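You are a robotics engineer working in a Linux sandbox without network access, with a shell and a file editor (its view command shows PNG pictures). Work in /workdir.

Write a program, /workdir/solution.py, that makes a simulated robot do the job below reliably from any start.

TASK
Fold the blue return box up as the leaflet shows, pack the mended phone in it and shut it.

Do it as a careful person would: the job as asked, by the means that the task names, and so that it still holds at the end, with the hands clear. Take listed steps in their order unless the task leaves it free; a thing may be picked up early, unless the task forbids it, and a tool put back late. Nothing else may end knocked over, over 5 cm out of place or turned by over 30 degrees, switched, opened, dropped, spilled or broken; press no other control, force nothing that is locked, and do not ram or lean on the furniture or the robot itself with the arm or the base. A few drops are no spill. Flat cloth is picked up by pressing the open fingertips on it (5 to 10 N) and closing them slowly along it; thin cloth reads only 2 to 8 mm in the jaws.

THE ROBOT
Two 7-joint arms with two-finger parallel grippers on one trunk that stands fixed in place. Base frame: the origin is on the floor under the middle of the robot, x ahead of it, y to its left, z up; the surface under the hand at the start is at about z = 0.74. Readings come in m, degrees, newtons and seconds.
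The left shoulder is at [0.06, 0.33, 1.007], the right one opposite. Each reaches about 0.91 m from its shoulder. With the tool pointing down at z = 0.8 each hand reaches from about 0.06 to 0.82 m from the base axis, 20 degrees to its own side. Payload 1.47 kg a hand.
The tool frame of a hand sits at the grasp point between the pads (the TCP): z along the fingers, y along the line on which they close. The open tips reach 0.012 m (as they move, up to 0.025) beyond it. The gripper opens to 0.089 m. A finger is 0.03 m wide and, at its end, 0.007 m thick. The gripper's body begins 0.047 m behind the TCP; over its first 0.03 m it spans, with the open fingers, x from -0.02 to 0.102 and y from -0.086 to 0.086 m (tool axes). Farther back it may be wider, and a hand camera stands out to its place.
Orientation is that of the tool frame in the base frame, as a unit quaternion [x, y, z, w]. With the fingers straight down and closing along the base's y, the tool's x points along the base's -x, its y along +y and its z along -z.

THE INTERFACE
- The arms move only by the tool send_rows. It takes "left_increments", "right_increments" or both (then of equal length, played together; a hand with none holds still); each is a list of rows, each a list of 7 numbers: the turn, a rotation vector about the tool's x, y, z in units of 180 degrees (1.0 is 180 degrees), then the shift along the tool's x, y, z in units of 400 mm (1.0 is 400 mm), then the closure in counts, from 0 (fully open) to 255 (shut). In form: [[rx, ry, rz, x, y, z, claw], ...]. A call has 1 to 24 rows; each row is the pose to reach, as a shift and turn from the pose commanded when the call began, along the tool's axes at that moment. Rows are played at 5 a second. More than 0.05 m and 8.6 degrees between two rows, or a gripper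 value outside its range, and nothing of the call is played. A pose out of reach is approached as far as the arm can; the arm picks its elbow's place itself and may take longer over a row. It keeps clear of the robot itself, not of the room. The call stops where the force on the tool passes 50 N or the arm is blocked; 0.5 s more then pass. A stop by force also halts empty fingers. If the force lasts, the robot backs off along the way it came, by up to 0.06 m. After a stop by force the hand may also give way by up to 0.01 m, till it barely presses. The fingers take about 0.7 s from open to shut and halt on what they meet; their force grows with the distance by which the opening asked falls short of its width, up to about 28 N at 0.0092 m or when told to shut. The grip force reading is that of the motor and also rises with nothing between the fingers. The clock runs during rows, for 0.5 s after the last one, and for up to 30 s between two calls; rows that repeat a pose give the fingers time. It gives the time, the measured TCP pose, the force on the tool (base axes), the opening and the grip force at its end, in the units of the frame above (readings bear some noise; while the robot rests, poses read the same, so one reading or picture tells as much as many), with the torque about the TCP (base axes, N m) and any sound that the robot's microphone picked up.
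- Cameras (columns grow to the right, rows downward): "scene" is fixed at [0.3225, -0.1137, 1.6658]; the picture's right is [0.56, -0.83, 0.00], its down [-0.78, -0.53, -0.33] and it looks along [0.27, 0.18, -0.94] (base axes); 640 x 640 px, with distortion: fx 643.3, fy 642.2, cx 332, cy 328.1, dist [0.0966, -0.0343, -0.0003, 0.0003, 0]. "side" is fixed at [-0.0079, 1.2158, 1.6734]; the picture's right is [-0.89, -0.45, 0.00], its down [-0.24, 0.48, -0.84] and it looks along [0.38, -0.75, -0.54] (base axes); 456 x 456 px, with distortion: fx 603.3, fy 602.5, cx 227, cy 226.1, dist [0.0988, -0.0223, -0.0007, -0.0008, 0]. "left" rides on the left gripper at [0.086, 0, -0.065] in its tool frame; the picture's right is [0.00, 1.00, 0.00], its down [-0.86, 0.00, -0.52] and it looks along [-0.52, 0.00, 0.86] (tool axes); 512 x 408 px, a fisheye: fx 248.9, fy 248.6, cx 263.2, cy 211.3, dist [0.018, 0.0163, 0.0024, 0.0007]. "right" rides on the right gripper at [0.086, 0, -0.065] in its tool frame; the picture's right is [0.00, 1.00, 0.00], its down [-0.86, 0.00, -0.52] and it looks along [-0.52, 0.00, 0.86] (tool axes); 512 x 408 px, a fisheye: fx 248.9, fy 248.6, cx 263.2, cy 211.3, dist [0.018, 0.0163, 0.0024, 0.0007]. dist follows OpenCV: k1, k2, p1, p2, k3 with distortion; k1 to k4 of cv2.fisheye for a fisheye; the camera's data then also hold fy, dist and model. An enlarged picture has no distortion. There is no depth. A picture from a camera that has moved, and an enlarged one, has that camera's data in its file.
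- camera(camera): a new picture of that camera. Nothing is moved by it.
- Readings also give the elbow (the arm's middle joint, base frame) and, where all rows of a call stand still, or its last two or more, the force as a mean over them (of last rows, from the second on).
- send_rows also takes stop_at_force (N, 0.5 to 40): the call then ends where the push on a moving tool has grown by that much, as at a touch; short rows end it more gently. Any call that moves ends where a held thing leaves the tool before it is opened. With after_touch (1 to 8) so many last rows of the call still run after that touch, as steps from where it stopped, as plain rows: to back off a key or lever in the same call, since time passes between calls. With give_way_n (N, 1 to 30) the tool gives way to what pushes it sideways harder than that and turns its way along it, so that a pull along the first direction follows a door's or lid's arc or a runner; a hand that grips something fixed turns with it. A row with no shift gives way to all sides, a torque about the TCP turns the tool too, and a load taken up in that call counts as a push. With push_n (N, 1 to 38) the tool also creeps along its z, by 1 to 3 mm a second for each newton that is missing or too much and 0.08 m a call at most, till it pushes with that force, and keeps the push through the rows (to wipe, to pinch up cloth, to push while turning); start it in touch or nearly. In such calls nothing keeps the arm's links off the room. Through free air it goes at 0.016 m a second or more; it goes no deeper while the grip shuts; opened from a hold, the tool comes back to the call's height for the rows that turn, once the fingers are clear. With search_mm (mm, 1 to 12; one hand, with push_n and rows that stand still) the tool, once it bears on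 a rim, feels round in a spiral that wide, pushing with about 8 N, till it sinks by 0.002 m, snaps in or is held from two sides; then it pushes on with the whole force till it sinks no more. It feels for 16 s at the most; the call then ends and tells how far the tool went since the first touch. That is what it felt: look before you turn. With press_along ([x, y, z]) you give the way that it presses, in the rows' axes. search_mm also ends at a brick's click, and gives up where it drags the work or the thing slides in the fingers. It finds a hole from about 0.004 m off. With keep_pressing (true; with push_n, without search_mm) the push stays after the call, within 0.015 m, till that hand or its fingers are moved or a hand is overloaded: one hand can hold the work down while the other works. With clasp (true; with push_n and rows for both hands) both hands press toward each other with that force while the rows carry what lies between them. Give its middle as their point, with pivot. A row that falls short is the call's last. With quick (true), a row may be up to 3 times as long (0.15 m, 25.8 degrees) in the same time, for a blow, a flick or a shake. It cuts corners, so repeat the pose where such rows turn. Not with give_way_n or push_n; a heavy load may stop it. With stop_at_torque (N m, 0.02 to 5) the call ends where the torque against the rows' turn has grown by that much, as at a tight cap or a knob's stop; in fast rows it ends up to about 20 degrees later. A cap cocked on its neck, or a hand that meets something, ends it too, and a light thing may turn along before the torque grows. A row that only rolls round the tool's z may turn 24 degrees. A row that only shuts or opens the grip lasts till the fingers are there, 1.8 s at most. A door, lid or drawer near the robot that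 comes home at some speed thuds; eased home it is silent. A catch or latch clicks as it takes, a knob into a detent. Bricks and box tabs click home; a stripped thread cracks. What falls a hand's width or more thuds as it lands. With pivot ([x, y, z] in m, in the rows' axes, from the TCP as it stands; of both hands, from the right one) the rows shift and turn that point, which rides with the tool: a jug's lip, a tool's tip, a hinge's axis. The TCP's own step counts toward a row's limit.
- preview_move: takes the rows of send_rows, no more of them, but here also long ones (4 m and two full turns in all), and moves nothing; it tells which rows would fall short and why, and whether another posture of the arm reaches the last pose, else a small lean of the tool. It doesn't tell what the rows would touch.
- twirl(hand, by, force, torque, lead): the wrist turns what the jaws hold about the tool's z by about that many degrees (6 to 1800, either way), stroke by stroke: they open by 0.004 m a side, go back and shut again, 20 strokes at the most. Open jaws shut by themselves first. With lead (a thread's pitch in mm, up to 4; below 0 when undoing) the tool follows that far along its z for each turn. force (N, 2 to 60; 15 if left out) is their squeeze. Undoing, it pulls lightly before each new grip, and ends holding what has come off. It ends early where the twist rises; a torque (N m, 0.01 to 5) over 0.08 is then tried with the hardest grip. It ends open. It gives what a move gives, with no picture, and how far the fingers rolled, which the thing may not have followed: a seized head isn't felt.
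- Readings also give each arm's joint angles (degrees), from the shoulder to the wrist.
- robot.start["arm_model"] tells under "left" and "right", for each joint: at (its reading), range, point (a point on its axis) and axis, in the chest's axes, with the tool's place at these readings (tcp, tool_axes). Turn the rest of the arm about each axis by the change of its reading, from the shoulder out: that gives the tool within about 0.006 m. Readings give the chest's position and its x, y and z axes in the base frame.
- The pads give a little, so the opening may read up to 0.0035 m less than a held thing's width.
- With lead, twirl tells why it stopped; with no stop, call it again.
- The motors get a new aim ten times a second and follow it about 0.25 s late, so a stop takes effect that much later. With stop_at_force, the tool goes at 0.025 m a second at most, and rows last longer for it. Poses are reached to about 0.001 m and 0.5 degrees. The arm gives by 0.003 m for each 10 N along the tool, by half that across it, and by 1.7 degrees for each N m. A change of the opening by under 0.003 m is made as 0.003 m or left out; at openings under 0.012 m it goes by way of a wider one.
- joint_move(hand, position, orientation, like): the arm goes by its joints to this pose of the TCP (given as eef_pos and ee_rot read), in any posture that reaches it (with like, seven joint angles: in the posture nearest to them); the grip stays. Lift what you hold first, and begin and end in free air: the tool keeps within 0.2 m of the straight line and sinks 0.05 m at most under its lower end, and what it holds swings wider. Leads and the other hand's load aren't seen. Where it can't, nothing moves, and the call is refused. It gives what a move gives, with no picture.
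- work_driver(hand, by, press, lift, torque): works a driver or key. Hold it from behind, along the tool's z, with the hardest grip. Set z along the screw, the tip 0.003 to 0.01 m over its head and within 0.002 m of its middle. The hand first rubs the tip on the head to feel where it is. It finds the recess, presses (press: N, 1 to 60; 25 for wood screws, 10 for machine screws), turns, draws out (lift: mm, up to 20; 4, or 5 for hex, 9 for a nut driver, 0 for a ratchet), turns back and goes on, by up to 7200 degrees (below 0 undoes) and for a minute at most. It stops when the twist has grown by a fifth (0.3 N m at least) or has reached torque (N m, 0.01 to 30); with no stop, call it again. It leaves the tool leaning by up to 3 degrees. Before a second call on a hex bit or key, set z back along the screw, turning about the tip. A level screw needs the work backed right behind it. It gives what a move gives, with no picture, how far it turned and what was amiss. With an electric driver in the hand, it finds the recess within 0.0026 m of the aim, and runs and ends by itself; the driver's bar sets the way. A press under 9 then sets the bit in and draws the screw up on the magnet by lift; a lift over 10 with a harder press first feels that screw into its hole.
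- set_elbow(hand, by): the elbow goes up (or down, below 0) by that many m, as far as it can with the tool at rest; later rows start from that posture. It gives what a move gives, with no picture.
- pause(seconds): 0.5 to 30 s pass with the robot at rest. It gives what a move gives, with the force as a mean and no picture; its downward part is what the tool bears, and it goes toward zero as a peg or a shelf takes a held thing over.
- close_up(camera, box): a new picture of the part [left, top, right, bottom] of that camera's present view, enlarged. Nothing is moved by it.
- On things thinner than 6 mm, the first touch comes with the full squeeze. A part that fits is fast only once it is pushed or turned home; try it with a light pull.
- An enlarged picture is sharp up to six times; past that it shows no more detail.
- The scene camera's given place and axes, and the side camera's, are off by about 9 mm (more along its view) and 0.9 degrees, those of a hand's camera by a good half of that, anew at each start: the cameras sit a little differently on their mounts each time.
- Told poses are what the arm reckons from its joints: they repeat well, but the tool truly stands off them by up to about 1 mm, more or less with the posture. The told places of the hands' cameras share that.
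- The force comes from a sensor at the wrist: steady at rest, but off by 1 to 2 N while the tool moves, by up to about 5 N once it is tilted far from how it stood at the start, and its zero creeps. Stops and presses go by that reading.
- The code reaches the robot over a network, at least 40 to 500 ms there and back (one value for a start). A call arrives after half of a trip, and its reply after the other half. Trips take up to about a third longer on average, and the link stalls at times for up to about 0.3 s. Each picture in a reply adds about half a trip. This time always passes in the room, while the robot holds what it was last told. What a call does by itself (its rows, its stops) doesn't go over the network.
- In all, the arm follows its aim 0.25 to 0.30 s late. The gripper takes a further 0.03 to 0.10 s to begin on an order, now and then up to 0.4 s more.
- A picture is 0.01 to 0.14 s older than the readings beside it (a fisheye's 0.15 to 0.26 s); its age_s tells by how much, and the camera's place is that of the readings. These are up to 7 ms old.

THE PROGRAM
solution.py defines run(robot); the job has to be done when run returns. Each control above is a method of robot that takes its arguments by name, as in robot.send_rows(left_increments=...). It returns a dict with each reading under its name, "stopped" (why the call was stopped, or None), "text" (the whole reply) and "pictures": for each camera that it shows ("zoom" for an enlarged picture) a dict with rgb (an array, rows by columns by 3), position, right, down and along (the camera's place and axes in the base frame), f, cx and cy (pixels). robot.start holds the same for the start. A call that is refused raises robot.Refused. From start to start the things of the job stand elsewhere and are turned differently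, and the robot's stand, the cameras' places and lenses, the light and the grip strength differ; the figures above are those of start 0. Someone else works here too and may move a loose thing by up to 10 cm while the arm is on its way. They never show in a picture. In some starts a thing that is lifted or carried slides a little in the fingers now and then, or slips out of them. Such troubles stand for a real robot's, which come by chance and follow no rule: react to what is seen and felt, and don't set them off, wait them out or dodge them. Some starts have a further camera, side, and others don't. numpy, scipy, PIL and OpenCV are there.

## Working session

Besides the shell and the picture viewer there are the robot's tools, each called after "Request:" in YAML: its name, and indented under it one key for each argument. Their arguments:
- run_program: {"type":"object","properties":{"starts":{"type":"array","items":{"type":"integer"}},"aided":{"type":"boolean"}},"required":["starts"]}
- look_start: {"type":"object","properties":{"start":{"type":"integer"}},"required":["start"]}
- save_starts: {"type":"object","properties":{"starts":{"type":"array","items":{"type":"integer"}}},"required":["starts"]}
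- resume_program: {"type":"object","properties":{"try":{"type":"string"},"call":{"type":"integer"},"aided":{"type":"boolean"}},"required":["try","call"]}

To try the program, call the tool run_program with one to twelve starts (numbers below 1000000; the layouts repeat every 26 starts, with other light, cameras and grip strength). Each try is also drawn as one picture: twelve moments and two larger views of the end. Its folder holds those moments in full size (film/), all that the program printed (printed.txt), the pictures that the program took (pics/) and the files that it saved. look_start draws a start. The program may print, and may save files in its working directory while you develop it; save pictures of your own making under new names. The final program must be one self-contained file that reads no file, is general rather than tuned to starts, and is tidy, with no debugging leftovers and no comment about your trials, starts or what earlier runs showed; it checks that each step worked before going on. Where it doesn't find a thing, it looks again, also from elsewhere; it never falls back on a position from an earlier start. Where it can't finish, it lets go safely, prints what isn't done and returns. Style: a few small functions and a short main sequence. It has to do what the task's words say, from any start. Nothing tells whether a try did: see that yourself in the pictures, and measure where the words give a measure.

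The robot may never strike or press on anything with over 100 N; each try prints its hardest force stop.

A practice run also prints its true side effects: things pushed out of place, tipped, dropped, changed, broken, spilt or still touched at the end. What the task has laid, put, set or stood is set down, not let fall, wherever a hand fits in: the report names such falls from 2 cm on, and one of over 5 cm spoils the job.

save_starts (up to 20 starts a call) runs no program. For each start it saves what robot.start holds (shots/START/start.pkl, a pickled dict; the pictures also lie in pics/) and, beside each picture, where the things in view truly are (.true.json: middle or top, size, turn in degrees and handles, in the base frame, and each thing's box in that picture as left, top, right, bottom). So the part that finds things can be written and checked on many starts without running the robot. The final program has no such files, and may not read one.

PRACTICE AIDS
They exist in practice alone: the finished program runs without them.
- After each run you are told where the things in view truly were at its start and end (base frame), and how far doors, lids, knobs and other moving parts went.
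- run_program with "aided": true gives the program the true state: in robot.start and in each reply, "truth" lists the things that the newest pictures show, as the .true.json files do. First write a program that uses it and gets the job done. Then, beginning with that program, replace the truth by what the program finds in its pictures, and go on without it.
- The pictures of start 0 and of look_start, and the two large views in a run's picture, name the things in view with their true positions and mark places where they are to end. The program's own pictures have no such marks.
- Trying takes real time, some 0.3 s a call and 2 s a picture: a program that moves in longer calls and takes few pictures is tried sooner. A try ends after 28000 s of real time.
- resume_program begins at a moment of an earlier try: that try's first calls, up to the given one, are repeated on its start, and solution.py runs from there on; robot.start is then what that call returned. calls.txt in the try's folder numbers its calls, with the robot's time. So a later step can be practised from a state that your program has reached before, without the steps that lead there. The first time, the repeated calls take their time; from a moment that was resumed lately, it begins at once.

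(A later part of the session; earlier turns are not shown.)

Request:
run_program:
  starts: [3018,3019,3020,3023,3024,3027,3029,3032,3034,3039]

```text
start 3018: the program ran to its end; ended at 909 s after 534 calls; force stops 0; side effects: none; picture: runs/122_start3018/film.png
truly, at the start (base frame, m): blue return box middle [0.541, 0.148, 0.741], turned -156.0 degrees; mended phone middle [0.435, -0.172, 0.748], turned 141.0 degrees; blue return box inside top [0.543, 0.144, 0.743], turned -156.0 degrees; blue return box right lid wing middle [0.513, -0.042, 0.741], turned to 0.0 degrees (shut 90.0, open 0.0); blue return box right back ear middle [0.465, 0.026, 0.741], turned to 0.0 degrees (shut 90.0, open 0.0); blue return box right front ear middle [0.4, 0.171, 0.741], turned to -0.0 degrees (shut 90.0, open 0.0); blue return box front wall middle [0.508, 0.221, 0.741], turned to 0.0 degrees (shut 90.0, open 0.0); blue return box tuck flap middle [0.638, -0.066, 0.741], turned to -0.0 degrees (shut 90.0, open 0.0); blue return box right outer wall middle [0.43, 0.097, 0.741], turned to 0.0 degrees (shut 90.0, open 0.0); blue return box lid middle [0.607, 0.003, 0.741], turned to -0.0 degrees (shut 90.0, open 0.0); blue return box right wall top middle [0.405, 0.086, 0.741], turned to 0.0 degrees (shut 90.0, open 0.0); blue return box right inner wall middle [0.38, 0.075, 0.741], turned to 0.0 degrees (shut 90.0, open 0.0); blue return box back wall middle [0.575, 0.074, 0.741], turned to -0.0 degrees (shut 90.0, open 0.0); blue return box left front ear middle [0.617, 0.269, 0.741], turned to -0.0 degrees (shut 90.0, open 0.0); blue return box left outer wall middle [0.653, 0.198, 0.741], turned to 0.0 degrees (shut 90.0, open 0.0); blue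 return box left wall top middle [0.678, 0.21, 0.741], turned to 0.0 degrees (shut 90.0, open 0.0)
truly, at the end (base frame, m): blue return box middle [0.502, 0.001, 0.741], turned 0.0 degrees; mended phone middle [0.504, 0.0, 0.751], turned 90.0 degrees; blue return box inside top [0.502, 0.005, 0.743], turned 0.0 degrees; blue return box back wall middle [0.502, 0.057, 0.766], turned to 91.1 degrees (shut 90.0, open 0.0); blue return box front wall middle [0.502, -0.056, 0.765], turned to 89.4 degrees (shut 90.0, open 0.0); blue return box tuck flap middle [0.503, -0.053, 0.764], turned to 88.1 degrees (shut 90.0, open 0.0); blue return box left front ear middle [0.407, -0.032, 0.765], turned to 89.5 degrees (shut 90.0, open 0.0); blue return box left back ear middle [0.407, 0.032, 0.764], turned to 89.5 degrees (shut 90.0, open 0.0); blue return box left wall top middle [0.407, 0.0, 0.79], turned to 88.3 degrees (shut 90.0, open 0.0); blue return box lid middle [0.502, 0.002, 0.787], turned to 91.3 degrees (shut 90.0, open 0.0); blue return box left lid wing middle [0.415, 0.0, 0.77], turned to 88.6 degrees (shut 90.0, open 0.0); blue return box left inner wall middle [0.411, 0.0, 0.766], turned to 90.8 degrees (shut 90.0, open 0.0); blue return box left outer wall middle [0.404, 0.0, 0.766], turned to 89.4 degrees (shut 90.0, open 0.0); blue return box right back ear middle [0.597, 0.033, 0.764], turned to 89.5 degrees (shut 90.0, open 0.0); blue return box right front ear middle [0.597, -0.031, 0.765], turned to 89.5 degrees (shut 90.0, open 0.0); blue return box right wall top middle [0.597, 0.001, 0.789], turned to 93.1 degrees (shut 90.0, open 0.0)
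truly, parts that move: blue return box right lid wing turns from 90 (shut) to 0 (open) degrees: 0 at the start, 0 to 144.2 on the way, 88.6 at the end; blue return box right back ear turns from 90 (shut) to 0 (open) degrees: 0 at the start, -7.8 to 142.7 on the way, 89.5 at the end; blue return box right front ear turns from 90 (shut) to 0 (open) degrees: -0 at the start, -45.9 to 143.1 on the way, 89.5 at the end; blue return box front wall turns from 90 (shut) to 0 (open) degrees: 0 at the start, 0 to 150.8 on the way, 89.4 at the end; blue return box tuck flap turns from 90 (shut) to 0 (open) degrees: -0 at the start, -0.6 to 110.7 on the way, 88.1 at the end; blue return box right outer wall turns from 90 (shut) to 0 (open) degrees: 0 at the start, 0 to 90.6 on the way, 89.4 at the end; blue return box lid turns from 90 (shut) to 0 (open) degrees: -0 at the start, -65.2 to 91.3 on the way, 91.3 at the end; blue return box right wall top turns from 90 (shut) to 0 (open) degrees: 0 at the start, 0 to 99.2 on the way, 93.1 at the end
The box is folded and shut, with the phone in it.

start 3019: the program ran to its end; ended at 932 s after 505 calls; force stops 0; side effects: none; picture: runs/122_start3019/film.png
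truly, at the start (base frame, m): blue return box middle [0.583, 0.001, 0.741], turned -69.0 degrees; mended phone middle [0.668, -0.271, 0.748], turned 66.0 degrees; blue return box inside top [0.587, 0.002, 0.743], turned -69.0 degrees; blue return box left front ear middle [0.466, 0.083, 0.741], turned to -0.0 degrees (shut 90.0, open 0.0); blue return box left inner wall middle [0.519, 0.165, 0.741], turned to 0.0 degrees (shut 90.0, open 0.0); blue return box left wall top middle [0.529, 0.14, 0.741], turned to 0.0 degrees (shut 90.0, open 0.0); blue return box left outer wall middle [0.539, 0.115, 0.741], turned to -0.0 degrees (shut 90.0, open 0.0); blue return box left back ear middle [0.613, 0.141, 0.741], turned to 0.0 degrees (shut 90.0, open 0.0); blue return box front wall middle [0.508, -0.029, 0.741], turned to 0.0 degrees (shut 90.0, open 0.0); blue return box right front ear middle [0.553, -0.139, 0.741], turned to -0.0 degrees (shut 90.0, open 0.0); blue return box back wall middle [0.658, 0.03, 0.741], turned to -0.0 degrees (shut 90.0, open 0.0); blue return box right wall top middle [0.638, -0.139, 0.741], turned to 0.0 degrees (shut 90.0, open 0.0); blue return box right outer wall middle [0.628, -0.113, 0.741], turned to -0.0 degrees (shut 90.0, open 0.0); blue return box right inner wall middle [0.647, -0.164, 0.741], turned to 0.0 degrees (shut 90.0, open 0.0); blue return box left lid wing middle [0.695, 0.156, 0.741], turned to 0.0 degrees (shut 90.0, open 0.0); blue return box lid middle [0.732, 0.059, 0.741], turned to -0.0 degrees (shut 90.0, open 0.0)
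truly, at the end (base frame, m): blue return box middle [0.546, 0.004, 0.741], turned -1.0 degrees; mended phone middle [0.548, 0.007, 0.751], turned 90.0 degrees; blue return box inside top [0.546, 0.008, 0.743], turned -1.0 degrees; blue return box back wall middle [0.546, 0.06, 0.766], turned to 91.2 degrees (shut 90.0, open 0.0); blue return box left back ear middle [0.451, 0.037, 0.764], turned to 89.5 degrees (shut 90.0, open 0.0); blue return box left wall top middle [0.45, 0.005, 0.79], turned to 87.2 degrees (shut 90.0, open 0.0); blue return box front wall middle [0.545, -0.052, 0.765], turned to 89.3 degrees (shut 90.0, open 0.0); blue return box left front ear middle [0.45, -0.027, 0.765], turned to 89.5 degrees (shut 90.0, open 0.0); blue return box tuck flap middle [0.545, -0.049, 0.764], turned to 88.3 degrees (shut 90.0, open 0.0); blue return box left lid wing middle [0.458, 0.005, 0.77], turned to 88.6 degrees (shut 90.0, open 0.0); blue return box left inner wall middle [0.454, 0.005, 0.766], turned to 92.0 degrees (shut 90.0, open 0.0); blue return box lid middle [0.546, 0.005, 0.787], turned to 91.2 degrees (shut 90.0, open 0.0); blue return box left outer wall middle [0.447, 0.005, 0.766], turned to 89.4 degrees (shut 90.0, open 0.0); blue return box right back ear middle [0.641, 0.035, 0.764], turned to 89.5 degrees (shut 90.0, open 0.0); blue return box right wall top middle [0.641, 0.003, 0.789], turned to 92.8 degrees (shut 90.0, open 0.0); blue return box right front ear middle [0.64, -0.029, 0.765], turned to 89.5 degrees (shut 90.0, open 0.0)
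truly, parts that move: blue return box left front ear turns from 90 (shut) to 0 (open) degrees: -0 at the start, -43.1 to 142.8 on the way, 89.5 at the end; blue return box left inner wall turns from 90 (shut) to 0 (open) degrees: 0 at the start, 0 to 109.6 on the way, 92 at the end; blue return box left wall top turns from 90 (shut) to 0 (open) degrees: 0 at the start, 0 to 100 on the way, 87.2 at the end; blue return box left outer wall turns from 90 (shut) to 0 (open) degrees: -0 at the start, -0.1 to 90.7 on the way, 89.4 at the end; blue return box left back ear turns from 90 (shut) to 0 (open) degrees: 0 at the start, -1.4 to 146.5 on the way, 89.5 at the end; blue return box front wall turns from 90 (shut) to 0 (open) degrees: 0 at the start, 0 to 150.3 on the way, 89.3 at the end; blue return box right front ear turns from 90 (shut) to 0 (open) degrees: -0 at the start, -43.1 to 145.7 on the way, 89.5 at the end; blue return box back wall turns from 90 (shut) to 0 (open) degrees: -0 at the start, -0 to 135 on the way, 91.2 at the end
The box is folded and shut, with the phone in it.

start 3020: the program ran to its end; ended at 848 s after 513 calls; force stops 0; side effects: none; picture: runs/122_start3020/film.png
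truly, at the start (base frame, m): blue return box middle [0.599, 0.082, 0.741], turned 142.0 degrees; mended phone middle [0.625, -0.248, 0.748], turned 25.0 degrees; blue return box inside top [0.597, 0.079, 0.743], turned 142.0 degrees; blue return box left lid wing middle [0.583, -0.109, 0.741], turned to 0.0 degrees (shut 90.0, open 0.0); blue return box tuck flap middle [0.456, -0.104, 0.741], turned to -0.0 degrees (shut 90.0, open 0.0); blue return box right inner wall middle [0.459, 0.19, 0.741], turned to 0.0 degrees (shut 90.0, open 0.0); blue return box right wall top middle [0.48, 0.174, 0.741], turned to 0.0 degrees (shut 90.0, open 0.0); blue return box right outer wall middle [0.502, 0.157, 0.741], turned to 0.0 degrees (shut 90.0, open 0.0); blue return box right back ear middle [0.456, 0.092, 0.741], turned to 0.0 degrees (shut 90.0, open 0.0); blue return box lid middle [0.502, -0.044, 0.741], turned to -0.0 degrees (shut 90.0, open 0.0); blue return box left back ear middle [0.645, -0.053, 0.741], turned to 0.0 degrees (shut 90.0, open 0.0); blue return box right front ear middle [0.553, 0.218, 0.741], turned to -0.0 degrees (shut 90.0, open 0.0); blue return box right lid wing middle [0.418, 0.018, 0.741], turned to 0.0 degrees (shut 90.0, open 0.0); blue return box back wall middle [0.55, 0.018, 0.741], turned to -0.0 degrees (shut 90.0, open 0.0); blue return box left wall top middle [0.718, -0.009, 0.741], turned to 0.0 degrees (shut 90.0, open 0.0); blue return box left outer wall middle [0.696, 0.008, 0.741], turned to 0.0 degrees (shut 90.0, open 0.0)
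truly, at the end (base frame, m): blue return box middle [0.503, 0.013, 0.741], turned 0.0 degrees; mended phone middle [0.508, 0.017, 0.751], turned 90.0 degrees; blue return box inside top [0.503, 0.017, 0.743], turned 0.0 degrees; blue return box back wall middle [0.504, 0.069, 0.766], turned to 91.2 degrees (shut 90.0, open 0.0); blue return box left back ear middle [0.408, 0.045, 0.764], turned to 89.5 degrees (shut 90.0, open 0.0); blue return box front wall middle [0.503, -0.043, 0.765], turned to 89.3 degrees (shut 90.0, open 0.0); blue return box left wall top middle [0.408, 0.014, 0.79], turned to 88.3 degrees (shut 90.0, open 0.0); blue return box tuck flap middle [0.504, -0.04, 0.764], turned to 88.2 degrees (shut 90.0, open 0.0); blue return box lid middle [0.503, 0.014, 0.787], turned to 91.2 degrees (shut 90.0, open 0.0); blue return box left lid wing middle [0.416, 0.013, 0.77], turned to 88.6 degrees (shut 90.0, open 0.0); blue return box left front ear middle [0.408, -0.019, 0.765], turned to 89.5 degrees (shut 90.0, open 0.0); blue return box left inner wall middle [0.412, 0.013, 0.766], turned to 90.8 degrees (shut 90.0, open 0.0); blue return box left outer wall middle [0.405, 0.014, 0.766], turned to 89.4 degrees (shut 90.0, open 0.0); blue return box right back ear middle [0.599, 0.045, 0.764], turned to 89.5 degrees (shut 90.0, open 0.0); blue return box right wall top middle [0.599, 0.013, 0.789], turned to 91.3 degrees (shut 90.0, open 0.0); blue return box right lid wing middle [0.591, 0.013, 0.77], turned to 88.6 degrees (shut 90.0, open 0.0)
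truly, parts that move: blue return box left lid wing turns from 90 (shut) to 0 (open) degrees: 0 at the start, 0 to 142.6 on the way, 88.6 at the end; blue return box tuck flap turns from 90 (shut) to 0 (open) degrees: -0 at the start, -2.7 to 113.9 on the way, 88.2 at the end; blue return box right inner wall turns from 90 (shut) to 0 (open) degrees: 0 at the start, 0 to 109.3 on the way, 87.8 at the end; blue return box right wall top turns from 90 (shut) to 0 (open) degrees: 0 at the start, 0 to 99.2 on the way, 91.3 at the end; blue return box right outer wall turns from 90 (shut) to 0 (open) degrees: 0 at the start, 0 to 90.6 on the way, 89.4 at the end; blue return box right back ear turns from 90 (shut) to 0 (open) degrees: 0 at the start, -4.9 to 145.2 on the way, 89.5 at the end; blue return box lid turns from 90 (shut) to 0 (open) degrees: -0 at the start, -66.3 to 91.2 on the way, 91.2 at the end; blue return box left back ear turns from 90 (shut) to 0 (open) degrees: 0 at the start, -4.9 to 146.4 on the way, 89.5 at the end
The box is folded and shut, with the phone in it.

start 3023: the program ran to its end; ended at 802 s after 488 calls; force stops 0; side effects: none; picture: runs/122_start3023/film.png
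truly, at the start (base frame, m): blue return box middle [0.566, 0.154, 0.741], turned -55.0 degrees; mended phone middle [0.623, -0.199, 0.748], turned -36.0 degrees; blue return box inside top [0.569, 0.156, 0.743], turned -55.0 degrees; blue return box left front ear middle [0.433, 0.207, 0.741], turned to -0.0 degrees (shut 90.0, open 0.0); blue return box right front ear middle [0.569, 0.011, 0.741], turned to -0.0 degrees (shut 90.0, open 0.0); blue return box left outer wall middle [0.496, 0.255, 0.741], turned to -0.0 degrees (shut 90.0, open 0.0); blue return box left wall top middle [0.48, 0.277, 0.741], turned to 0.0 degrees (shut 90.0, open 0.0); blue return box front wall middle [0.5, 0.108, 0.741], turned to 0.0 degrees (shut 90.0, open 0.0); blue return box left inner wall middle [0.465, 0.299, 0.741], turned to 0.0 degrees (shut 90.0, open 0.0); blue return box left back ear middle [0.563, 0.297, 0.741], turned to 0.0 degrees (shut 90.0, open 0.0); blue return box right outer wall middle [0.636, 0.053, 0.741], turned to 0.0 degrees (shut 90.0, open 0.0); blue return box right wall top middle [0.651, 0.031, 0.741], turned to 0.0 degrees (shut 90.0, open 0.0); blue return box right inner wall middle [0.667, 0.009, 0.741], turned to 0.0 degrees (shut 90.0, open 0.0); blue return box back wall middle [0.632, 0.2, 0.741], turned to -0.0 degrees (shut 90.0, open 0.0); blue return box left lid wing middle [0.639, 0.332, 0.741], turned to 0.0 degrees (shut 90.0, open 0.0); blue return box right back ear middle [0.699, 0.101, 0.741], turned to 0.0 degrees (shut 90.0, open 0.0)
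truly, at the end (base frame, m): blue return box middle [0.522, 0.002, 0.741], turned 1.0 degrees; mended phone middle [0.525, 0.003, 0.751], turned -89.0 degrees; blue return box inside top [0.522, 0.006, 0.743], turned 1.0 degrees; blue return box back wall middle [0.522, 0.058, 0.766], turned to 91.2 degrees (shut 90.0, open 0.0); blue return box front wall middle [0.523, -0.055, 0.765], turned to 89.3 degrees (shut 90.0, open 0.0); blue return box tuck flap middle [0.523, -0.052, 0.764], turned to 88.3 degrees (shut 90.0, open 0.0); blue return box left front ear middle [0.427, -0.031, 0.765], turned to 89.5 degrees (shut 90.0, open 0.0); blue return box left back ear middle [0.427, 0.032, 0.764], turned to 89.5 degrees (shut 90.0, open 0.0); blue return box left wall top middle [0.427, 0.001, 0.79], turned to 87.0 degrees (shut 90.0, open 0.0); blue return box lid middle [0.522, 0.002, 0.787], turned to 91.2 degrees (shut 90.0, open 0.0); blue return box left lid wing middle [0.435, 0.0, 0.77], turned to 88.6 degrees (shut 90.0, open 0.0); blue return box left inner wall middle [0.431, 0.001, 0.766], turned to 92.2 degrees (shut 90.0, open 0.0); blue return box left outer wall middle [0.424, 0.001, 0.766], turned to 89.4 degrees (shut 90.0, open 0.0); blue return box right back ear middle [0.617, 0.034, 0.764], turned to 89.5 degrees (shut 90.0, open 0.0); blue return box right front ear middle [0.618, -0.029, 0.765], turned to 89.5 degrees (shut 90.0, open 0.0); blue return box right wall top middle [0.617, 0.003, 0.789], turned to 92.7 degrees (shut 90.0, open 0.0)
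truly, parts that move: blue return box left front ear turns from 90 (shut) to 0 (open) degrees: -0 at the start, -44.9 to 142.3 on the way, 89.5 at the end; blue return box right front ear turns from 90 (shut) to 0 (open) degrees: -0 at the start, -44.9 to 144.6 on the way, 89.5 at the end; blue return box left outer wall turns from 90 (shut) to 0 (open) degrees: -0 at the start, -0.3 to 90.7 on the way, 89.4 at the end; blue return box left wall top turns from 90 (shut) to 0 (open) degrees: 0 at the start, 0 to 98.9 on the way, 87 at the end; blue return box front wall turns from 90 (shut) to 0 (open) degrees: 0 at the start, 0 to 150.7 on the way, 89.3 at the end; blue return box left inner wall turns from 90 (shut) to 0 (open) degrees: 0 at the start, 0 to 109.9 on the way, 92.2 at the end; blue return box left back ear turns from 90 (shut) to 0 (open) degrees: 0 at the start, -3.7 to 148.6 on the way, 89.5 at the end; blue return box right outer wall turns from 90 (shut) to 0 (open) degrees: 0 at the start, 0 to 90.6 on the way, 89.4 at the end
The box is folded and shut, with the phone in it.

start 3024: the program ran to its end; ended at 646 s after 390 calls; force stops 1, the hardest at 50 N; side effects: none; picture: runs/122_start3024/film.png
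truly, at the start (base frame, m): blue return box middle [0.581, 0.078, 0.741], turned 7.0 degrees; mended phone middle [0.489, -0.203, 0.748], turned -126.0 degrees; blue return box inside top [0.581, 0.082, 0.743], turned 7.0 degrees; blue return box left lid wing middle [0.459, 0.226, 0.741], turned to 0.0 degrees (shut 90.0, open 0.0); blue return box lid middle [0.563, 0.237, 0.741], turned to -0.0 degrees (shut 90.0, open 0.0); blue return box tuck flap middle [0.554, 0.311, 0.741], turned to -0.0 degrees (shut 90.0, open 0.0); blue return box left back ear middle [0.453, 0.143, 0.741], turned to 0.0 degrees (shut 90.0, open 0.0); blue return box back wall middle [0.572, 0.158, 0.741], turned to -0.0 degrees (shut 90.0, open 0.0); blue return box right lid wing middle [0.666, 0.251, 0.741], turned to 0.0 degrees (shut 90.0, open 0.0); blue return box left outer wall middle [0.46, 0.064, 0.741], turned to 0.0 degrees (shut 90.0, open 0.0); blue return box left front ear middle [0.472, -0.014, 0.741], turned to -0.0 degrees (shut 90.0, open 0.0); blue return box left wall top middle [0.433, 0.061, 0.741], turned to 0.0 degrees (shut 90.0, open 0.0); blue return box right back ear middle [0.691, 0.171, 0.741], turned to 0.0 degrees (shut 90.0, open 0.0); blue return box left inner wall middle [0.406, 0.057, 0.741], turned to 0.0 degrees (shut 90.0, open 0.0); blue return box front wall middle [0.591, -0.001, 0.741], turned to 0.0 degrees (shut 90.0, open 0.0); blue return box right outer wall middle [0.703, 0.093, 0.741], turned to 0.0 degrees (shut 90.0, open 0.0)
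truly, at the end (base frame, m): blue return box middle [0.572, 0.057, 0.741], turned 96.0 degrees; mended phone middle [0.524, -0.295, 0.748], turned -90.0 degrees; blue return box inside top [0.568, 0.057, 0.743], turned 96.0 degrees; blue return box right lid wing middle [0.451, 0.149, 0.831], turned to 0.1 degrees (shut 90.0, open 0.0); blue return box tuck flap middle [0.424, 0.042, 0.894], turned to 0.3 degrees (shut 90.0, open 0.0); blue return box left lid wing middle [0.472, -0.058, 0.831], turned to 0.2 degrees (shut 90.0, open 0.0); blue return box right back ear middle [0.492, 0.169, 0.761], turned to 1.4 degrees (shut 90.0, open 0.0); blue return box lid middle [0.462, 0.046, 0.829], turned to 0.5 degrees (shut 90.0, open 0.0); blue return box right inner wall middle [0.554, 0.233, 0.743], turned to -0.0 degrees (shut 90.0, open 0.0); blue return box right wall top middle [0.556, 0.206, 0.742], turned to -0.0 degrees (shut 90.0, open 0.0); blue return box right outer wall middle [0.559, 0.179, 0.742], turned to 0.8 degrees (shut 90.0, open 0.0); blue return box right front ear middle [0.629, 0.18, 0.763], turned to -26.4 degrees (shut 90.0, open 0.0); blue return box left wall top middle [0.585, -0.071, 0.782], turned to 41.2 degrees (shut 90.0, open 0.0); blue return box back wall middle [0.503, 0.05, 0.762], turned to 58.3 degrees (shut 90.0, open 0.0); blue return box left back ear middle [0.534, -0.044, 0.774], turned to 84.7 degrees (shut 90.0, open 0.0); blue return box left inner wall middle [0.583, -0.05, 0.794], turned to 67.5 degrees (shut 90.0, open 0.0)
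truly, parts that move: blue return box left lid wing turns from 90 (shut) to 0 (open) degrees: 0 at the start, -0.3 to 1.4 on the way, 0.2 at the end; blue return box lid turns from 90 (shut) to 0 (open) degrees: -0 at the start, -1.5 to 9.5 on the way, 0.5 at the end; blue return box tuck flap turns from 90 (shut) to 0 (open) degrees: -0 at the start, -0.1 to 2 on the way, 0.3 at the end; blue return box left back ear turns from 90 (shut) to 0 (open) degrees: 0 at the start, 0 to 146.5 on the way, 84.7 at the end; blue return box back wall turns from 90 (shut) to 0 (open) degrees: -0 at the start, -0 to 108.4 on the way, 58.3 at the end; blue return box right lid wing turns from 90 (shut) to 0 (open) degrees: 0 at the start, 0 to 0.1 on the way, 0.1 at the end; blue return box left outer wall turns from 90 (shut) to 0 (open) degrees: 0 at the start, -1.8 to 91.2 on the way, 49.8 at the end; blue return box left front ear turns from 90 (shut) to 0 (open) degrees: -0 at the start, -49.8 to 129.9 on the way, 82.7 at the end
Not done: locking a side wall (an ear does not stay in) and all that comes after it

start 3027: the program ran to its end; ended at 761 s after 498 calls; force stops 0; side effects: none; picture: runs/122_start3027/film.png
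truly, at the start (base frame, m): blue return box middle [0.45, 0.001, 0.741], turned -8.0 degrees; mended phone middle [0.445, -0.247, 0.748], turned -170.0 degrees; blue return box inside top [0.45, 0.005, 0.743], turned -8.0 degrees; blue return box front wall middle [0.439, -0.078, 0.741], turned to 0.0 degrees (shut 90.0, open 0.0); blue return box left back ear middle [0.343, 0.096, 0.741], turned to 0.0 degrees (shut 90.0, open 0.0); blue return box left lid wing middle [0.369, 0.175, 0.741], turned to 0.0 degrees (shut 90.0, open 0.0); blue return box back wall middle [0.461, 0.081, 0.741], turned to -0.0 degrees (shut 90.0, open 0.0); blue return box lid middle [0.472, 0.159, 0.741], turned to -0.0 degrees (shut 90.0, open 0.0); blue return box left outer wall middle [0.329, 0.018, 0.741], turned to 0.0 degrees (shut 90.0, open 0.0); blue return box left front ear middle [0.321, -0.061, 0.741], turned to -0.0 degrees (shut 90.0, open 0.0); blue return box left wall top middle [0.301, 0.022, 0.741], turned to 0.0 degrees (shut 90.0, open 0.0); blue return box right front ear middle [0.557, -0.094, 0.741], turned to -0.0 degrees (shut 90.0, open 0.0); blue return box left inner wall middle [0.275, 0.026, 0.741], turned to 0.0 degrees (shut 90.0, open 0.0); blue return box tuck flap middle [0.483, 0.234, 0.741], turned to -0.0 degrees (shut 90.0, open 0.0); blue return box right lid wing middle [0.575, 0.147, 0.741], turned to 0.0 degrees (shut 90.0, open 0.0); blue return box right outer wall middle [0.571, -0.016, 0.741], turned to 0.0 degrees (shut 90.0, open 0.0)
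truly, at the end (base frame, m): blue return box middle [0.47, 0.002, 0.741], turned 0.0 degrees; mended phone middle [0.474, 0.004, 0.751], turned 91.0 degrees; blue return box inside top [0.47, 0.006, 0.743], turned 0.0 degrees; blue return box back wall middle [0.47, 0.058, 0.766], turned to 91.2 degrees (shut 90.0, open 0.0); blue return box front wall middle [0.47, -0.055, 0.765], turned to 89.3 degrees (shut 90.0, open 0.0); blue return box tuck flap middle [0.47, -0.052, 0.764], turned to 88.2 degrees (shut 90.0, open 0.0); blue return box lid middle [0.47, 0.002, 0.787], turned to 91.2 degrees (shut 90.0, open 0.0); blue return box left back ear middle [0.375, 0.033, 0.764], turned to 89.5 degrees (shut 90.0, open 0.0); blue return box left front ear middle [0.375, -0.031, 0.765], turned to 89.5 degrees (shut 90.0, open 0.0); blue return box left wall top middle [0.375, 0.001, 0.79], turned to 85.6 degrees (shut 90.0, open 0.0); blue return box right back ear middle [0.565, 0.034, 0.764], turned to 89.5 degrees (shut 90.0, open 0.0); blue return box right front ear middle [0.565, -0.03, 0.765], turned to 89.5 degrees (shut 90.0, open 0.0); blue return box right wall top middle [0.565, 0.002, 0.789], turned to 93.0 degrees (shut 90.0, open 0.0); blue return box left lid wing middle [0.383, 0.001, 0.77], turned to 88.6 degrees (shut 90.0, open 0.0); blue return box left inner wall middle [0.379, 0.001, 0.766], turned to 93.5 degrees (shut 90.0, open 0.0); blue return box left outer wall middle [0.371, 0.001, 0.766], turned to 89.4 degrees (shut 90.0, open 0.0)
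truly, parts that move: blue return box front wall turns from 90 (shut) to 0 (open) degrees: 0 at the start, 0 to 146.6 on the way, 89.3 at the end; blue return box left back ear turns from 90 (shut) to 0 (open) degrees: 0 at the start, -5.5 to 148.7 on the way, 89.5 at the end; blue return box left lid wing turns from 90 (shut) to 0 (open) degrees: 0 at the start, 0 to 143.8 on the way, 88.6 at the end; blue return box back wall turns from 90 (shut) to 0 (open) degrees: -0 at the start, -0 to 137.2 on the way, 91.2 at the end; blue return box lid turns from 90 (shut) to 0 (open) degrees: -0 at the start, -64.9 to 91.2 on the way, 91.2 at the end; blue return box left outer wall turns from 90 (shut) to 0 (open) degrees: 0 at the start, 0 to 90.8 on the way, 89.4 at the end; blue return box left front ear turns from 90 (shut) to 0 (open) degrees: -0 at the start, -27.9 to 143.6 on the way, 89.5 at the end; blue return box left wall top turns from 90 (shut) to 0 (open) degrees: 0 at the start, 0 to 99.7 on the way, 85.6 at the end
The box is folded and shut, with the phone in it.

start 3029: the program ran to its end; ended at 818 s after 485 calls; force stops 0; side effects: none; picture: runs/122_start3029/film.png
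truly, at the start (base frame, m): blue return box middle [0.531, 0.088, 0.741], turned -44.0 degrees; mended phone middle [0.633, -0.233, 0.748], turned 131.0 degrees; blue return box inside top [0.534, 0.091, 0.743], turned -44.0 degrees; blue return box left outer wall middle [0.443, 0.173, 0.741], turned to 0.0 degrees (shut 90.0, open 0.0); blue return box left wall top middle [0.423, 0.191, 0.741], turned to 0.0 degrees (shut 90.0, open 0.0); blue return box left front ear middle [0.39, 0.113, 0.741], turned to -0.0 degrees (shut 90.0, open 0.0); blue return box left inner wall middle [0.403, 0.21, 0.741], turned to 0.0 degrees (shut 90.0, open 0.0); blue return box right front ear middle [0.562, -0.052, 0.741], turned to -0.0 degrees (shut 90.0, open 0.0); blue return box left back ear middle [0.5, 0.228, 0.741], turned to 0.0 degrees (shut 90.0, open 0.0); blue return box front wall middle [0.475, 0.03, 0.741], turned to 0.0 degrees (shut 90.0, open 0.0); blue return box back wall middle [0.587, 0.146, 0.741], turned to -0.0 degrees (shut 90.0, open 0.0); blue return box left lid wing middle [0.567, 0.276, 0.741], turned to 0.0 degrees (shut 90.0, open 0.0); blue return box right outer wall middle [0.619, 0.003, 0.741], turned to 0.0 degrees (shut 90.0, open 0.0); blue return box right wall top middle [0.639, -0.016, 0.741], turned to 0.0 degrees (shut 90.0, open 0.0); blue return box lid middle [0.641, 0.203, 0.741], turned to -0.0 degrees (shut 90.0, open 0.0); blue return box right inner wall middle [0.658, -0.035, 0.741], turned to 0.0 degrees (shut 90.0, open 0.0)
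truly, at the end (base frame, m): blue return box middle [0.504, 0.009, 0.741], turned 0.0 degrees; mended phone middle [0.507, 0.018, 0.751], turned 91.0 degrees; blue return box inside top [0.504, 0.013, 0.743], turned 0.0 degrees; blue return box back wall middle [0.504, 0.065, 0.766], turned to 91.2 degrees (shut 90.0, open 0.0); blue return box front wall middle [0.504, -0.048, 0.765], turned to 89.3 degrees (shut 90.0, open 0.0); blue return box tuck flap middle [0.504, -0.045, 0.764], turned to 88.3 degrees (shut 90.0, open 0.0); blue return box left back ear middle [0.409, 0.04, 0.764], turned to 89.5 degrees (shut 90.0, open 0.0); blue return box left wall top middle [0.409, 0.009, 0.79], turned to 86.1 degrees (shut 90.0, open 0.0); blue return box lid middle [0.504, 0.01, 0.787], turned to 91.2 degrees (shut 90.0, open 0.0); blue return box left front ear middle [0.409, -0.023, 0.765], turned to 89.5 degrees (shut 90.0, open 0.0); blue return box left lid wing middle [0.416, 0.009, 0.77], turned to 88.6 degrees (shut 90.0, open 0.0); blue return box left inner wall middle [0.412, 0.009, 0.766], turned to 93.0 degrees (shut 90.0, open 0.0); blue return box left outer wall middle [0.405, 0.009, 0.766], turned to 89.4 degrees (shut 90.0, open 0.0); blue return box right back ear middle [0.599, 0.041, 0.764], turned to 89.5 degrees (shut 90.0, open 0.0); blue return box right wall top middle [0.599, 0.009, 0.789], turned to 91.8 degrees (shut 90.0, open 0.0); blue return box right front ear middle [0.599, -0.023, 0.765], turned to 89.5 degrees (shut 90.0, open 0.0)
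truly, parts that move: blue return box left outer wall turns from 90 (shut) to 0 (open) degrees: 0 at the start, 0 to 90.7 on the way, 89.4 at the end; blue return box left wall top turns from 90 (shut) to 0 (open) degrees: 0 at the start, 0 to 98.3 on the way, 86.1 at the end; blue return box left front ear turns from 90 (shut) to 0 (open) degrees: -0 at the start, -44.9 to 143.4 on the way, 89.5 at the end; blue return box left inner wall turns from 90 (shut) to 0 (open) degrees: 0 at the start, 0 to 109.2 on the way, 93 at the end; blue return box right front ear turns from 90 (shut) to 0 (open) degrees: -0 at the start, -44.9 to 142.1 on the way, 89.5 at the end; blue return box left back ear turns from 90 (shut) to 0 (open) degrees: 0 at the start, -5 to 146.5 on the way, 89.5 at the end; blue return box front wall turns from 90 (shut) to 0 (open) degrees: 0 at the start, 0 to 150.6 on the way, 89.3 at the end; blue return box back wall turns from 90 (shut) to 0 (open) degrees: -0 at the start, -0.1 to 136.9 on the way, 91.2 at the end
The box is folded and shut, with the phone in it.

start 3032: the program ran to its end; ended at 897 s after 457 calls; force stops 0; side effects: none; picture: runs/122_start3032/film.png
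truly, at the start (base frame, m): blue return box middle [0.511, -0.056, 0.741], turned -39.0 degrees; mended phone middle [0.599, -0.306, 0.748], turned -75.0 degrees; blue return box inside top [0.514, -0.053, 0.743], turned -39.0 degrees; blue return box right front ear middle [0.556, -0.193, 0.741], turned to -0.0 degrees (shut 90.0, open 0.0); blue return box left wall top middle [0.394, 0.037, 0.741], turned to 0.0 degrees (shut 90.0, open 0.0); blue return box left inner wall middle [0.373, 0.054, 0.741], turned to 0.0 degrees (shut 90.0, open 0.0); blue return box left outer wall middle [0.416, 0.02, 0.741], turned to -0.0 degrees (shut 90.0, open 0.0); blue return box front wall middle [0.462, -0.119, 0.741], turned to 0.0 degrees (shut 90.0, open 0.0); blue return box left back ear middle [0.467, 0.08, 0.741], turned to 0.0 degrees (shut 90.0, open 0.0); blue return box left front ear middle [0.369, -0.044, 0.741], turned to -0.0 degrees (shut 90.0, open 0.0); blue return box left lid wing middle [0.53, 0.135, 0.741], turned to 0.0 degrees (shut 90.0, open 0.0); blue return box back wall middle [0.562, 0.007, 0.741], turned to -0.0 degrees (shut 90.0, open 0.0); blue return box right outer wall middle [0.607, -0.133, 0.741], turned to 0.0 degrees (shut 90.0, open 0.0); blue return box right wall top middle [0.629, -0.15, 0.741], turned to 0.0 degrees (shut 90.0, open 0.0); blue return box right inner wall middle [0.65, -0.166, 0.741], turned to 0.0 degrees (shut 90.0, open 0.0); blue return box lid middle [0.611, 0.068, 0.741], turned to -0.0 degrees (shut 90.0, open 0.0)
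truly, at the end (base frame, m): blue return box middle [0.504, 0.008, 0.741], turned -1.0 degrees; mended phone middle [0.507, 0.012, 0.751], turned -91.0 degrees; blue return box inside top [0.505, 0.012, 0.743], turned -1.0 degrees; blue return box back wall middle [0.505, 0.064, 0.766], turned to 91.2 degrees (shut 90.0, open 0.0); blue return box front wall middle [0.504, -0.049, 0.765], turned to 89.3 degrees (shut 90.0, open 0.0); blue return box tuck flap middle [0.504, -0.046, 0.764], turned to 88.2 degrees (shut 90.0, open 0.0); blue return box left back ear middle [0.41, 0.041, 0.764], turned to 89.5 degrees (shut 90.0, open 0.0); blue return box left wall top middle [0.409, 0.009, 0.79], turned to 89.8 degrees (shut 90.0, open 0.0); blue return box lid middle [0.504, 0.008, 0.787], turned to 91.2 degrees (shut 90.0, open 0.0); blue return box left front ear middle [0.409, -0.023, 0.765], turned to 89.5 degrees (shut 90.0, open 0.0); blue return box left lid wing middle [0.417, 0.009, 0.77], turned to 88.6 degrees (shut 90.0, open 0.0); blue return box left inner wall middle [0.413, 0.009, 0.766], turned to 89.4 degrees (shut 90.0, open 0.0); blue return box left outer wall middle [0.406, 0.009, 0.766], turned to 89.4 degrees (shut 90.0, open 0.0); blue return box right back ear middle [0.6, 0.038, 0.764], turned to 89.5 degrees (shut 90.0, open 0.0); blue return box right wall top middle [0.6, 0.006, 0.789], turned to 93.1 degrees (shut 90.0, open 0.0); blue return box right front ear middle [0.599, -0.026, 0.765], turned to 89.5 degrees (shut 90.0, open 0.0)
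truly, parts that move: blue return box right front ear turns from 90 (shut) to 0 (open) degrees: -0 at the start, -50.3 to 143.8 on the way, 89.5 at the end; blue return box left wall top turns from 90 (shut) to 0 (open) degrees: 0 at the start, 0 to 99.6 on the way, 89.8 at the end; blue return box left inner wall turns from 90 (shut) to 0 (open) degrees: 0 at the start, 0 to 99.4 on the way, 89.4 at the end; blue return box left outer wall turns from 90 (shut) to 0 (open) degrees: -0 at the start, -0 to 90.6 on the way, 89.4 at the end; blue return box front wall turns from 90 (shut) to 0 (open) degrees: 0 at the start, 0 to 152 on the way, 89.3 at the end; blue return box left back ear turns from 90 (shut) to 0 (open) degrees: 0 at the start, -4.9 to 148.5 on the way, 89.5 at the end; blue return box left front ear turns from 90 (shut) to 0 (open) degrees: -0 at the start, -50.3 to 143.3 on the way, 89.5 at the end; blue return box left lid wing turns from 90 (shut) to 0 (open) degrees: 0 at the start, 0 to 148.3 on the way, 88.6 at the end
The box is folded and shut, with the phone in it.

start 3034: the program ran to its end; ended at 1059 s after 511 calls; force stops 0; side effects: none; picture: runs/122_start3034/film.png
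truly, at the start (base frame, m): blue return box middle [0.489, -0.018, 0.741], turned 134.0 degrees; mended phone middle [0.581, -0.238, 0.748], turned 122.0 degrees; blue return box inside top [0.486, -0.021, 0.743], turned 134.0 degrees; blue return box left lid wing middle [0.444, -0.205, 0.741], turned to 0.0 degrees (shut 90.0, open 0.0); blue return box tuck flap middle [0.319, -0.18, 0.741], turned to -0.0 degrees (shut 90.0, open 0.0); blue return box lid middle [0.373, -0.128, 0.741], turned to -0.0 degrees (shut 90.0, open 0.0); blue return box right front ear middle [0.464, 0.123, 0.741], turned to -0.0 degrees (shut 90.0, open 0.0); blue return box left back ear middle [0.514, -0.159, 0.741], turned to 0.0 degrees (shut 90.0, open 0.0); blue return box front wall middle [0.547, 0.037, 0.741], turned to 0.0 degrees (shut 90.0, open 0.0); blue return box right outer wall middle [0.404, 0.07, 0.741], turned to 0.0 degrees (shut 90.0, open 0.0); blue return box right wall top middle [0.385, 0.09, 0.741], turned to 0.0 degrees (shut 90.0, open 0.0); blue return box back wall middle [0.43, -0.074, 0.741], turned to -0.0 degrees (shut 90.0, open 0.0); blue return box right inner wall middle [0.367, 0.11, 0.741], turned to 0.0 degrees (shut 90.0, open 0.0); blue return box right back ear middle [0.349, 0.013, 0.741], turned to 0.0 degrees (shut 90.0, open 0.0); blue return box right lid wing middle [0.3, -0.054, 0.741], turned to 0.0 degrees (shut 90.0, open 0.0); blue return box left outer wall middle [0.573, -0.107, 0.741], turned to -0.0 degrees (shut 90.0, open 0.0)
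truly, at the end (base frame, m): blue return box middle [0.468, 0.009, 0.741], turned 1.0 degrees; mended phone middle [0.472, 0.014, 0.751], turned 91.0 degrees; blue return box inside top [0.468, 0.013, 0.743], turned 1.0 degrees; blue return box back wall middle [0.468, 0.065, 0.766], turned to 91.2 degrees (shut 90.0, open 0.0); blue return box front wall middle [0.469, -0.048, 0.765], turned to 89.3 degrees (shut 90.0, open 0.0); blue return box tuck flap middle [0.469, -0.045, 0.764], turned to 88.2 degrees (shut 90.0, open 0.0); blue return box lid middle [0.468, 0.009, 0.787], turned to 91.2 degrees (shut 90.0, open 0.0); blue return box left back ear middle [0.373, 0.039, 0.764], turned to 89.5 degrees (shut 90.0, open 0.0); blue return box left wall top middle [0.373, 0.007, 0.79], turned to 88.5 degrees (shut 90.0, open 0.0); blue return box left front ear middle [0.374, -0.025, 0.765], turned to 89.5 degrees (shut 90.0, open 0.0); blue return box right back ear middle [0.563, 0.041, 0.764], turned to 89.5 degrees (shut 90.0, open 0.0); blue return box right wall top middle [0.564, 0.01, 0.789], turned to 93.1 degrees (shut 90.0, open 0.0); blue return box left lid wing middle [0.381, 0.007, 0.77], turned to 88.6 degrees (shut 90.0, open 0.0); blue return box left inner wall middle [0.377, 0.008, 0.766], turned to 90.6 degrees (shut 90.0, open 0.0); blue return box left outer wall middle [0.37, 0.007, 0.766], turned to 89.4 degrees (shut 90.0, open 0.0); blue return box right front ear middle [0.564, -0.022, 0.765], turned to 89.5 degrees (shut 90.0, open 0.0)
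truly, parts that move: blue return box left lid wing turns from 90 (shut) to 0 (open) degrees: 0 at the start, -0.1 to 144.9 on the way, 88.6 at the end; blue return box tuck flap turns from 90 (shut) to 0 (open) degrees: -0 at the start, -0.8 to 114.3 on the way, 88.2 at the end; blue return box lid turns from 90 (shut) to 0 (open) degrees: -0 at the start, -65 to 91.2 on the way, 91.2 at the end; blue return box right front ear turns from 90 (shut) to 0 (open) degrees: -0 at the start, -53.4 to 146.6 on the way, 89.5 at the end; blue return box left back ear turns from 90 (shut) to 0 (open) degrees: 0 at the start, -2.3 to 145.1 on the way, 89.5 at the end; blue return box front wall turns from 90 (shut) to 0 (open) degrees: 0 at the start, 0 to 152.9 on the way, 89.3 at the end; blue return box right outer wall turns from 90 (shut) to 0 (open) degrees: 0 at the start, 0 to 90.6 on the way, 89.4 at the end; blue return box right wall top turns from 90 (shut) to 0 (open) degrees: 0 at the start, 0 to 99.4 on the way, 93.1 at the end
The box is folded and shut, with the phone in it.

start 3039: the program ran to its end; ended at 897 s after 499 calls; force stops 0; side effects: none; picture: runs/122_start3039/film.png
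truly, at the start (base frame, m): blue return box middle [0.554, 0.025, 0.741], turned -71.0 degrees; mended phone middle [0.696, -0.209, 0.748], turned -135.0 degrees; blue return box inside top [0.558, 0.027, 0.743], turned -71.0 degrees; blue return box left front ear middle [0.44, 0.113, 0.741], turned to -0.0 degrees (shut 90.0, open 0.0); blue return box left wall top middle [0.505, 0.167, 0.741], turned to 0.0 degrees (shut 90.0, open 0.0); blue return box left outer wall middle [0.514, 0.141, 0.741], turned to 0.0 degrees (shut 90.0, open 0.0); blue return box left inner wall middle [0.497, 0.193, 0.741], turned to 0.0 degrees (shut 90.0, open 0.0); blue return box right inner wall middle [0.612, -0.142, 0.741], turned to 0.0 degrees (shut 90.0, open 0.0); blue return box front wall middle [0.478, -0.001, 0.741], turned to 0.0 degrees (shut 90.0, open 0.0); blue return box left back ear middle [0.59, 0.164, 0.741], turned to 0.0 degrees (shut 90.0, open 0.0); blue return box right front ear middle [0.518, -0.113, 0.741], turned to -0.0 degrees (shut 90.0, open 0.0); blue return box right wall top middle [0.603, -0.116, 0.741], turned to 0.0 degrees (shut 90.0, open 0.0); blue return box right outer wall middle [0.594, -0.09, 0.741], turned to 0.0 degrees (shut 90.0, open 0.0); blue return box back wall middle [0.63, 0.052, 0.741], turned to -0.0 degrees (shut 90.0, open 0.0); blue return box left lid wing middle [0.673, 0.176, 0.741], turned to 0.0 degrees (shut 90.0, open 0.0); blue return box right back ear middle [0.668, -0.062, 0.741], turned to 0.0 degrees (shut 90.0, open 0.0)
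truly, at the end (base frame, m): blue return box middle [0.514, 0.004, 0.741], turned 0.0 degrees; mended phone middle [0.519, 0.005, 0.751], turned -90.0 degrees; blue return box inside top [0.514, 0.008, 0.743], turned 0.0 degrees; blue return box back wall middle [0.514, 0.06, 0.766], turned to 91.3 degrees (shut 90.0, open 0.0); blue return box front wall middle [0.514, -0.053, 0.765], turned to 89.2 degrees (shut 90.0, open 0.0); blue return box tuck flap middle [0.515, -0.05, 0.764], turned to 88.4 degrees (shut 90.0, open 0.0); blue return box left back ear middle [0.419, 0.035, 0.764], turned to 89.5 degrees (shut 90.0, open 0.0); blue return box left wall top middle [0.419, 0.004, 0.79], turned to 84.5 degrees (shut 90.0, open 0.0); blue return box left front ear middle [0.419, -0.028, 0.765], turned to 89.5 degrees (shut 90.0, open 0.0); blue return box lid middle [0.514, 0.004, 0.787], turned to 91.1 degrees (shut 90.0, open 0.0); blue return box left lid wing middle [0.427, 0.003, 0.77], turned to 88.7 degrees (shut 90.0, open 0.0); blue return box left inner wall middle [0.423, 0.004, 0.767], turned to 94.6 degrees (shut 90.0, open 0.0); blue return box left outer wall middle [0.416, 0.004, 0.766], turned to 89.4 degrees (shut 90.0, open 0.0); blue return box right back ear middle [0.61, 0.035, 0.764], turned to 89.5 degrees (shut 90.0, open 0.0); blue return box right front ear middle [0.609, -0.029, 0.765], turned to 89.5 degrees (shut 90.0, open 0.0); blue return box right wall top middle [0.61, 0.004, 0.789], turned to 93.0 degrees (shut 90.0, open 0.0)
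truly, parts that move: blue return box left front ear turns from 90 (shut) to 0 (open) degrees: -0 at the start, -47.1 to 142.3 on the way, 89.5 at the end; blue return box left wall top turns from 90 (shut) to 0 (open) degrees: 0 at the start, 0 to 98.7 on the way, 84.5 at the end; blue return box left outer wall turns from 90 (shut) to 0 (open) degrees: 0 at the start, 0 to 90.6 on the way, 89.4 at the end; blue return box left inner wall turns from 90 (shut) to 0 (open) degrees: 0 at the start, 0 to 109.9 on the way, 94.6 at the end; blue return box right inner wall turns from 90 (shut) to 0 (open) degrees: 0 at the start, 0 to 102.9 on the way, 86.1 at the end; blue return box front wall turns from 90 (shut) to 0 (open) degrees: 0 at the start, 0 to 151.2 on the way, 89.2 at the end; blue return box left back ear turns from 90 (shut) to 0 (open) degrees: 0 at the start, -4.1 to 147.5 on the way, 89.5 at the end; blue return box right front ear turns from 90 (shut) to 0 (open) degrees: -0 at the start, -47.1 to 146.4 on the way, 89.5 at the end
The box is folded and shut, with the phone in it.
```

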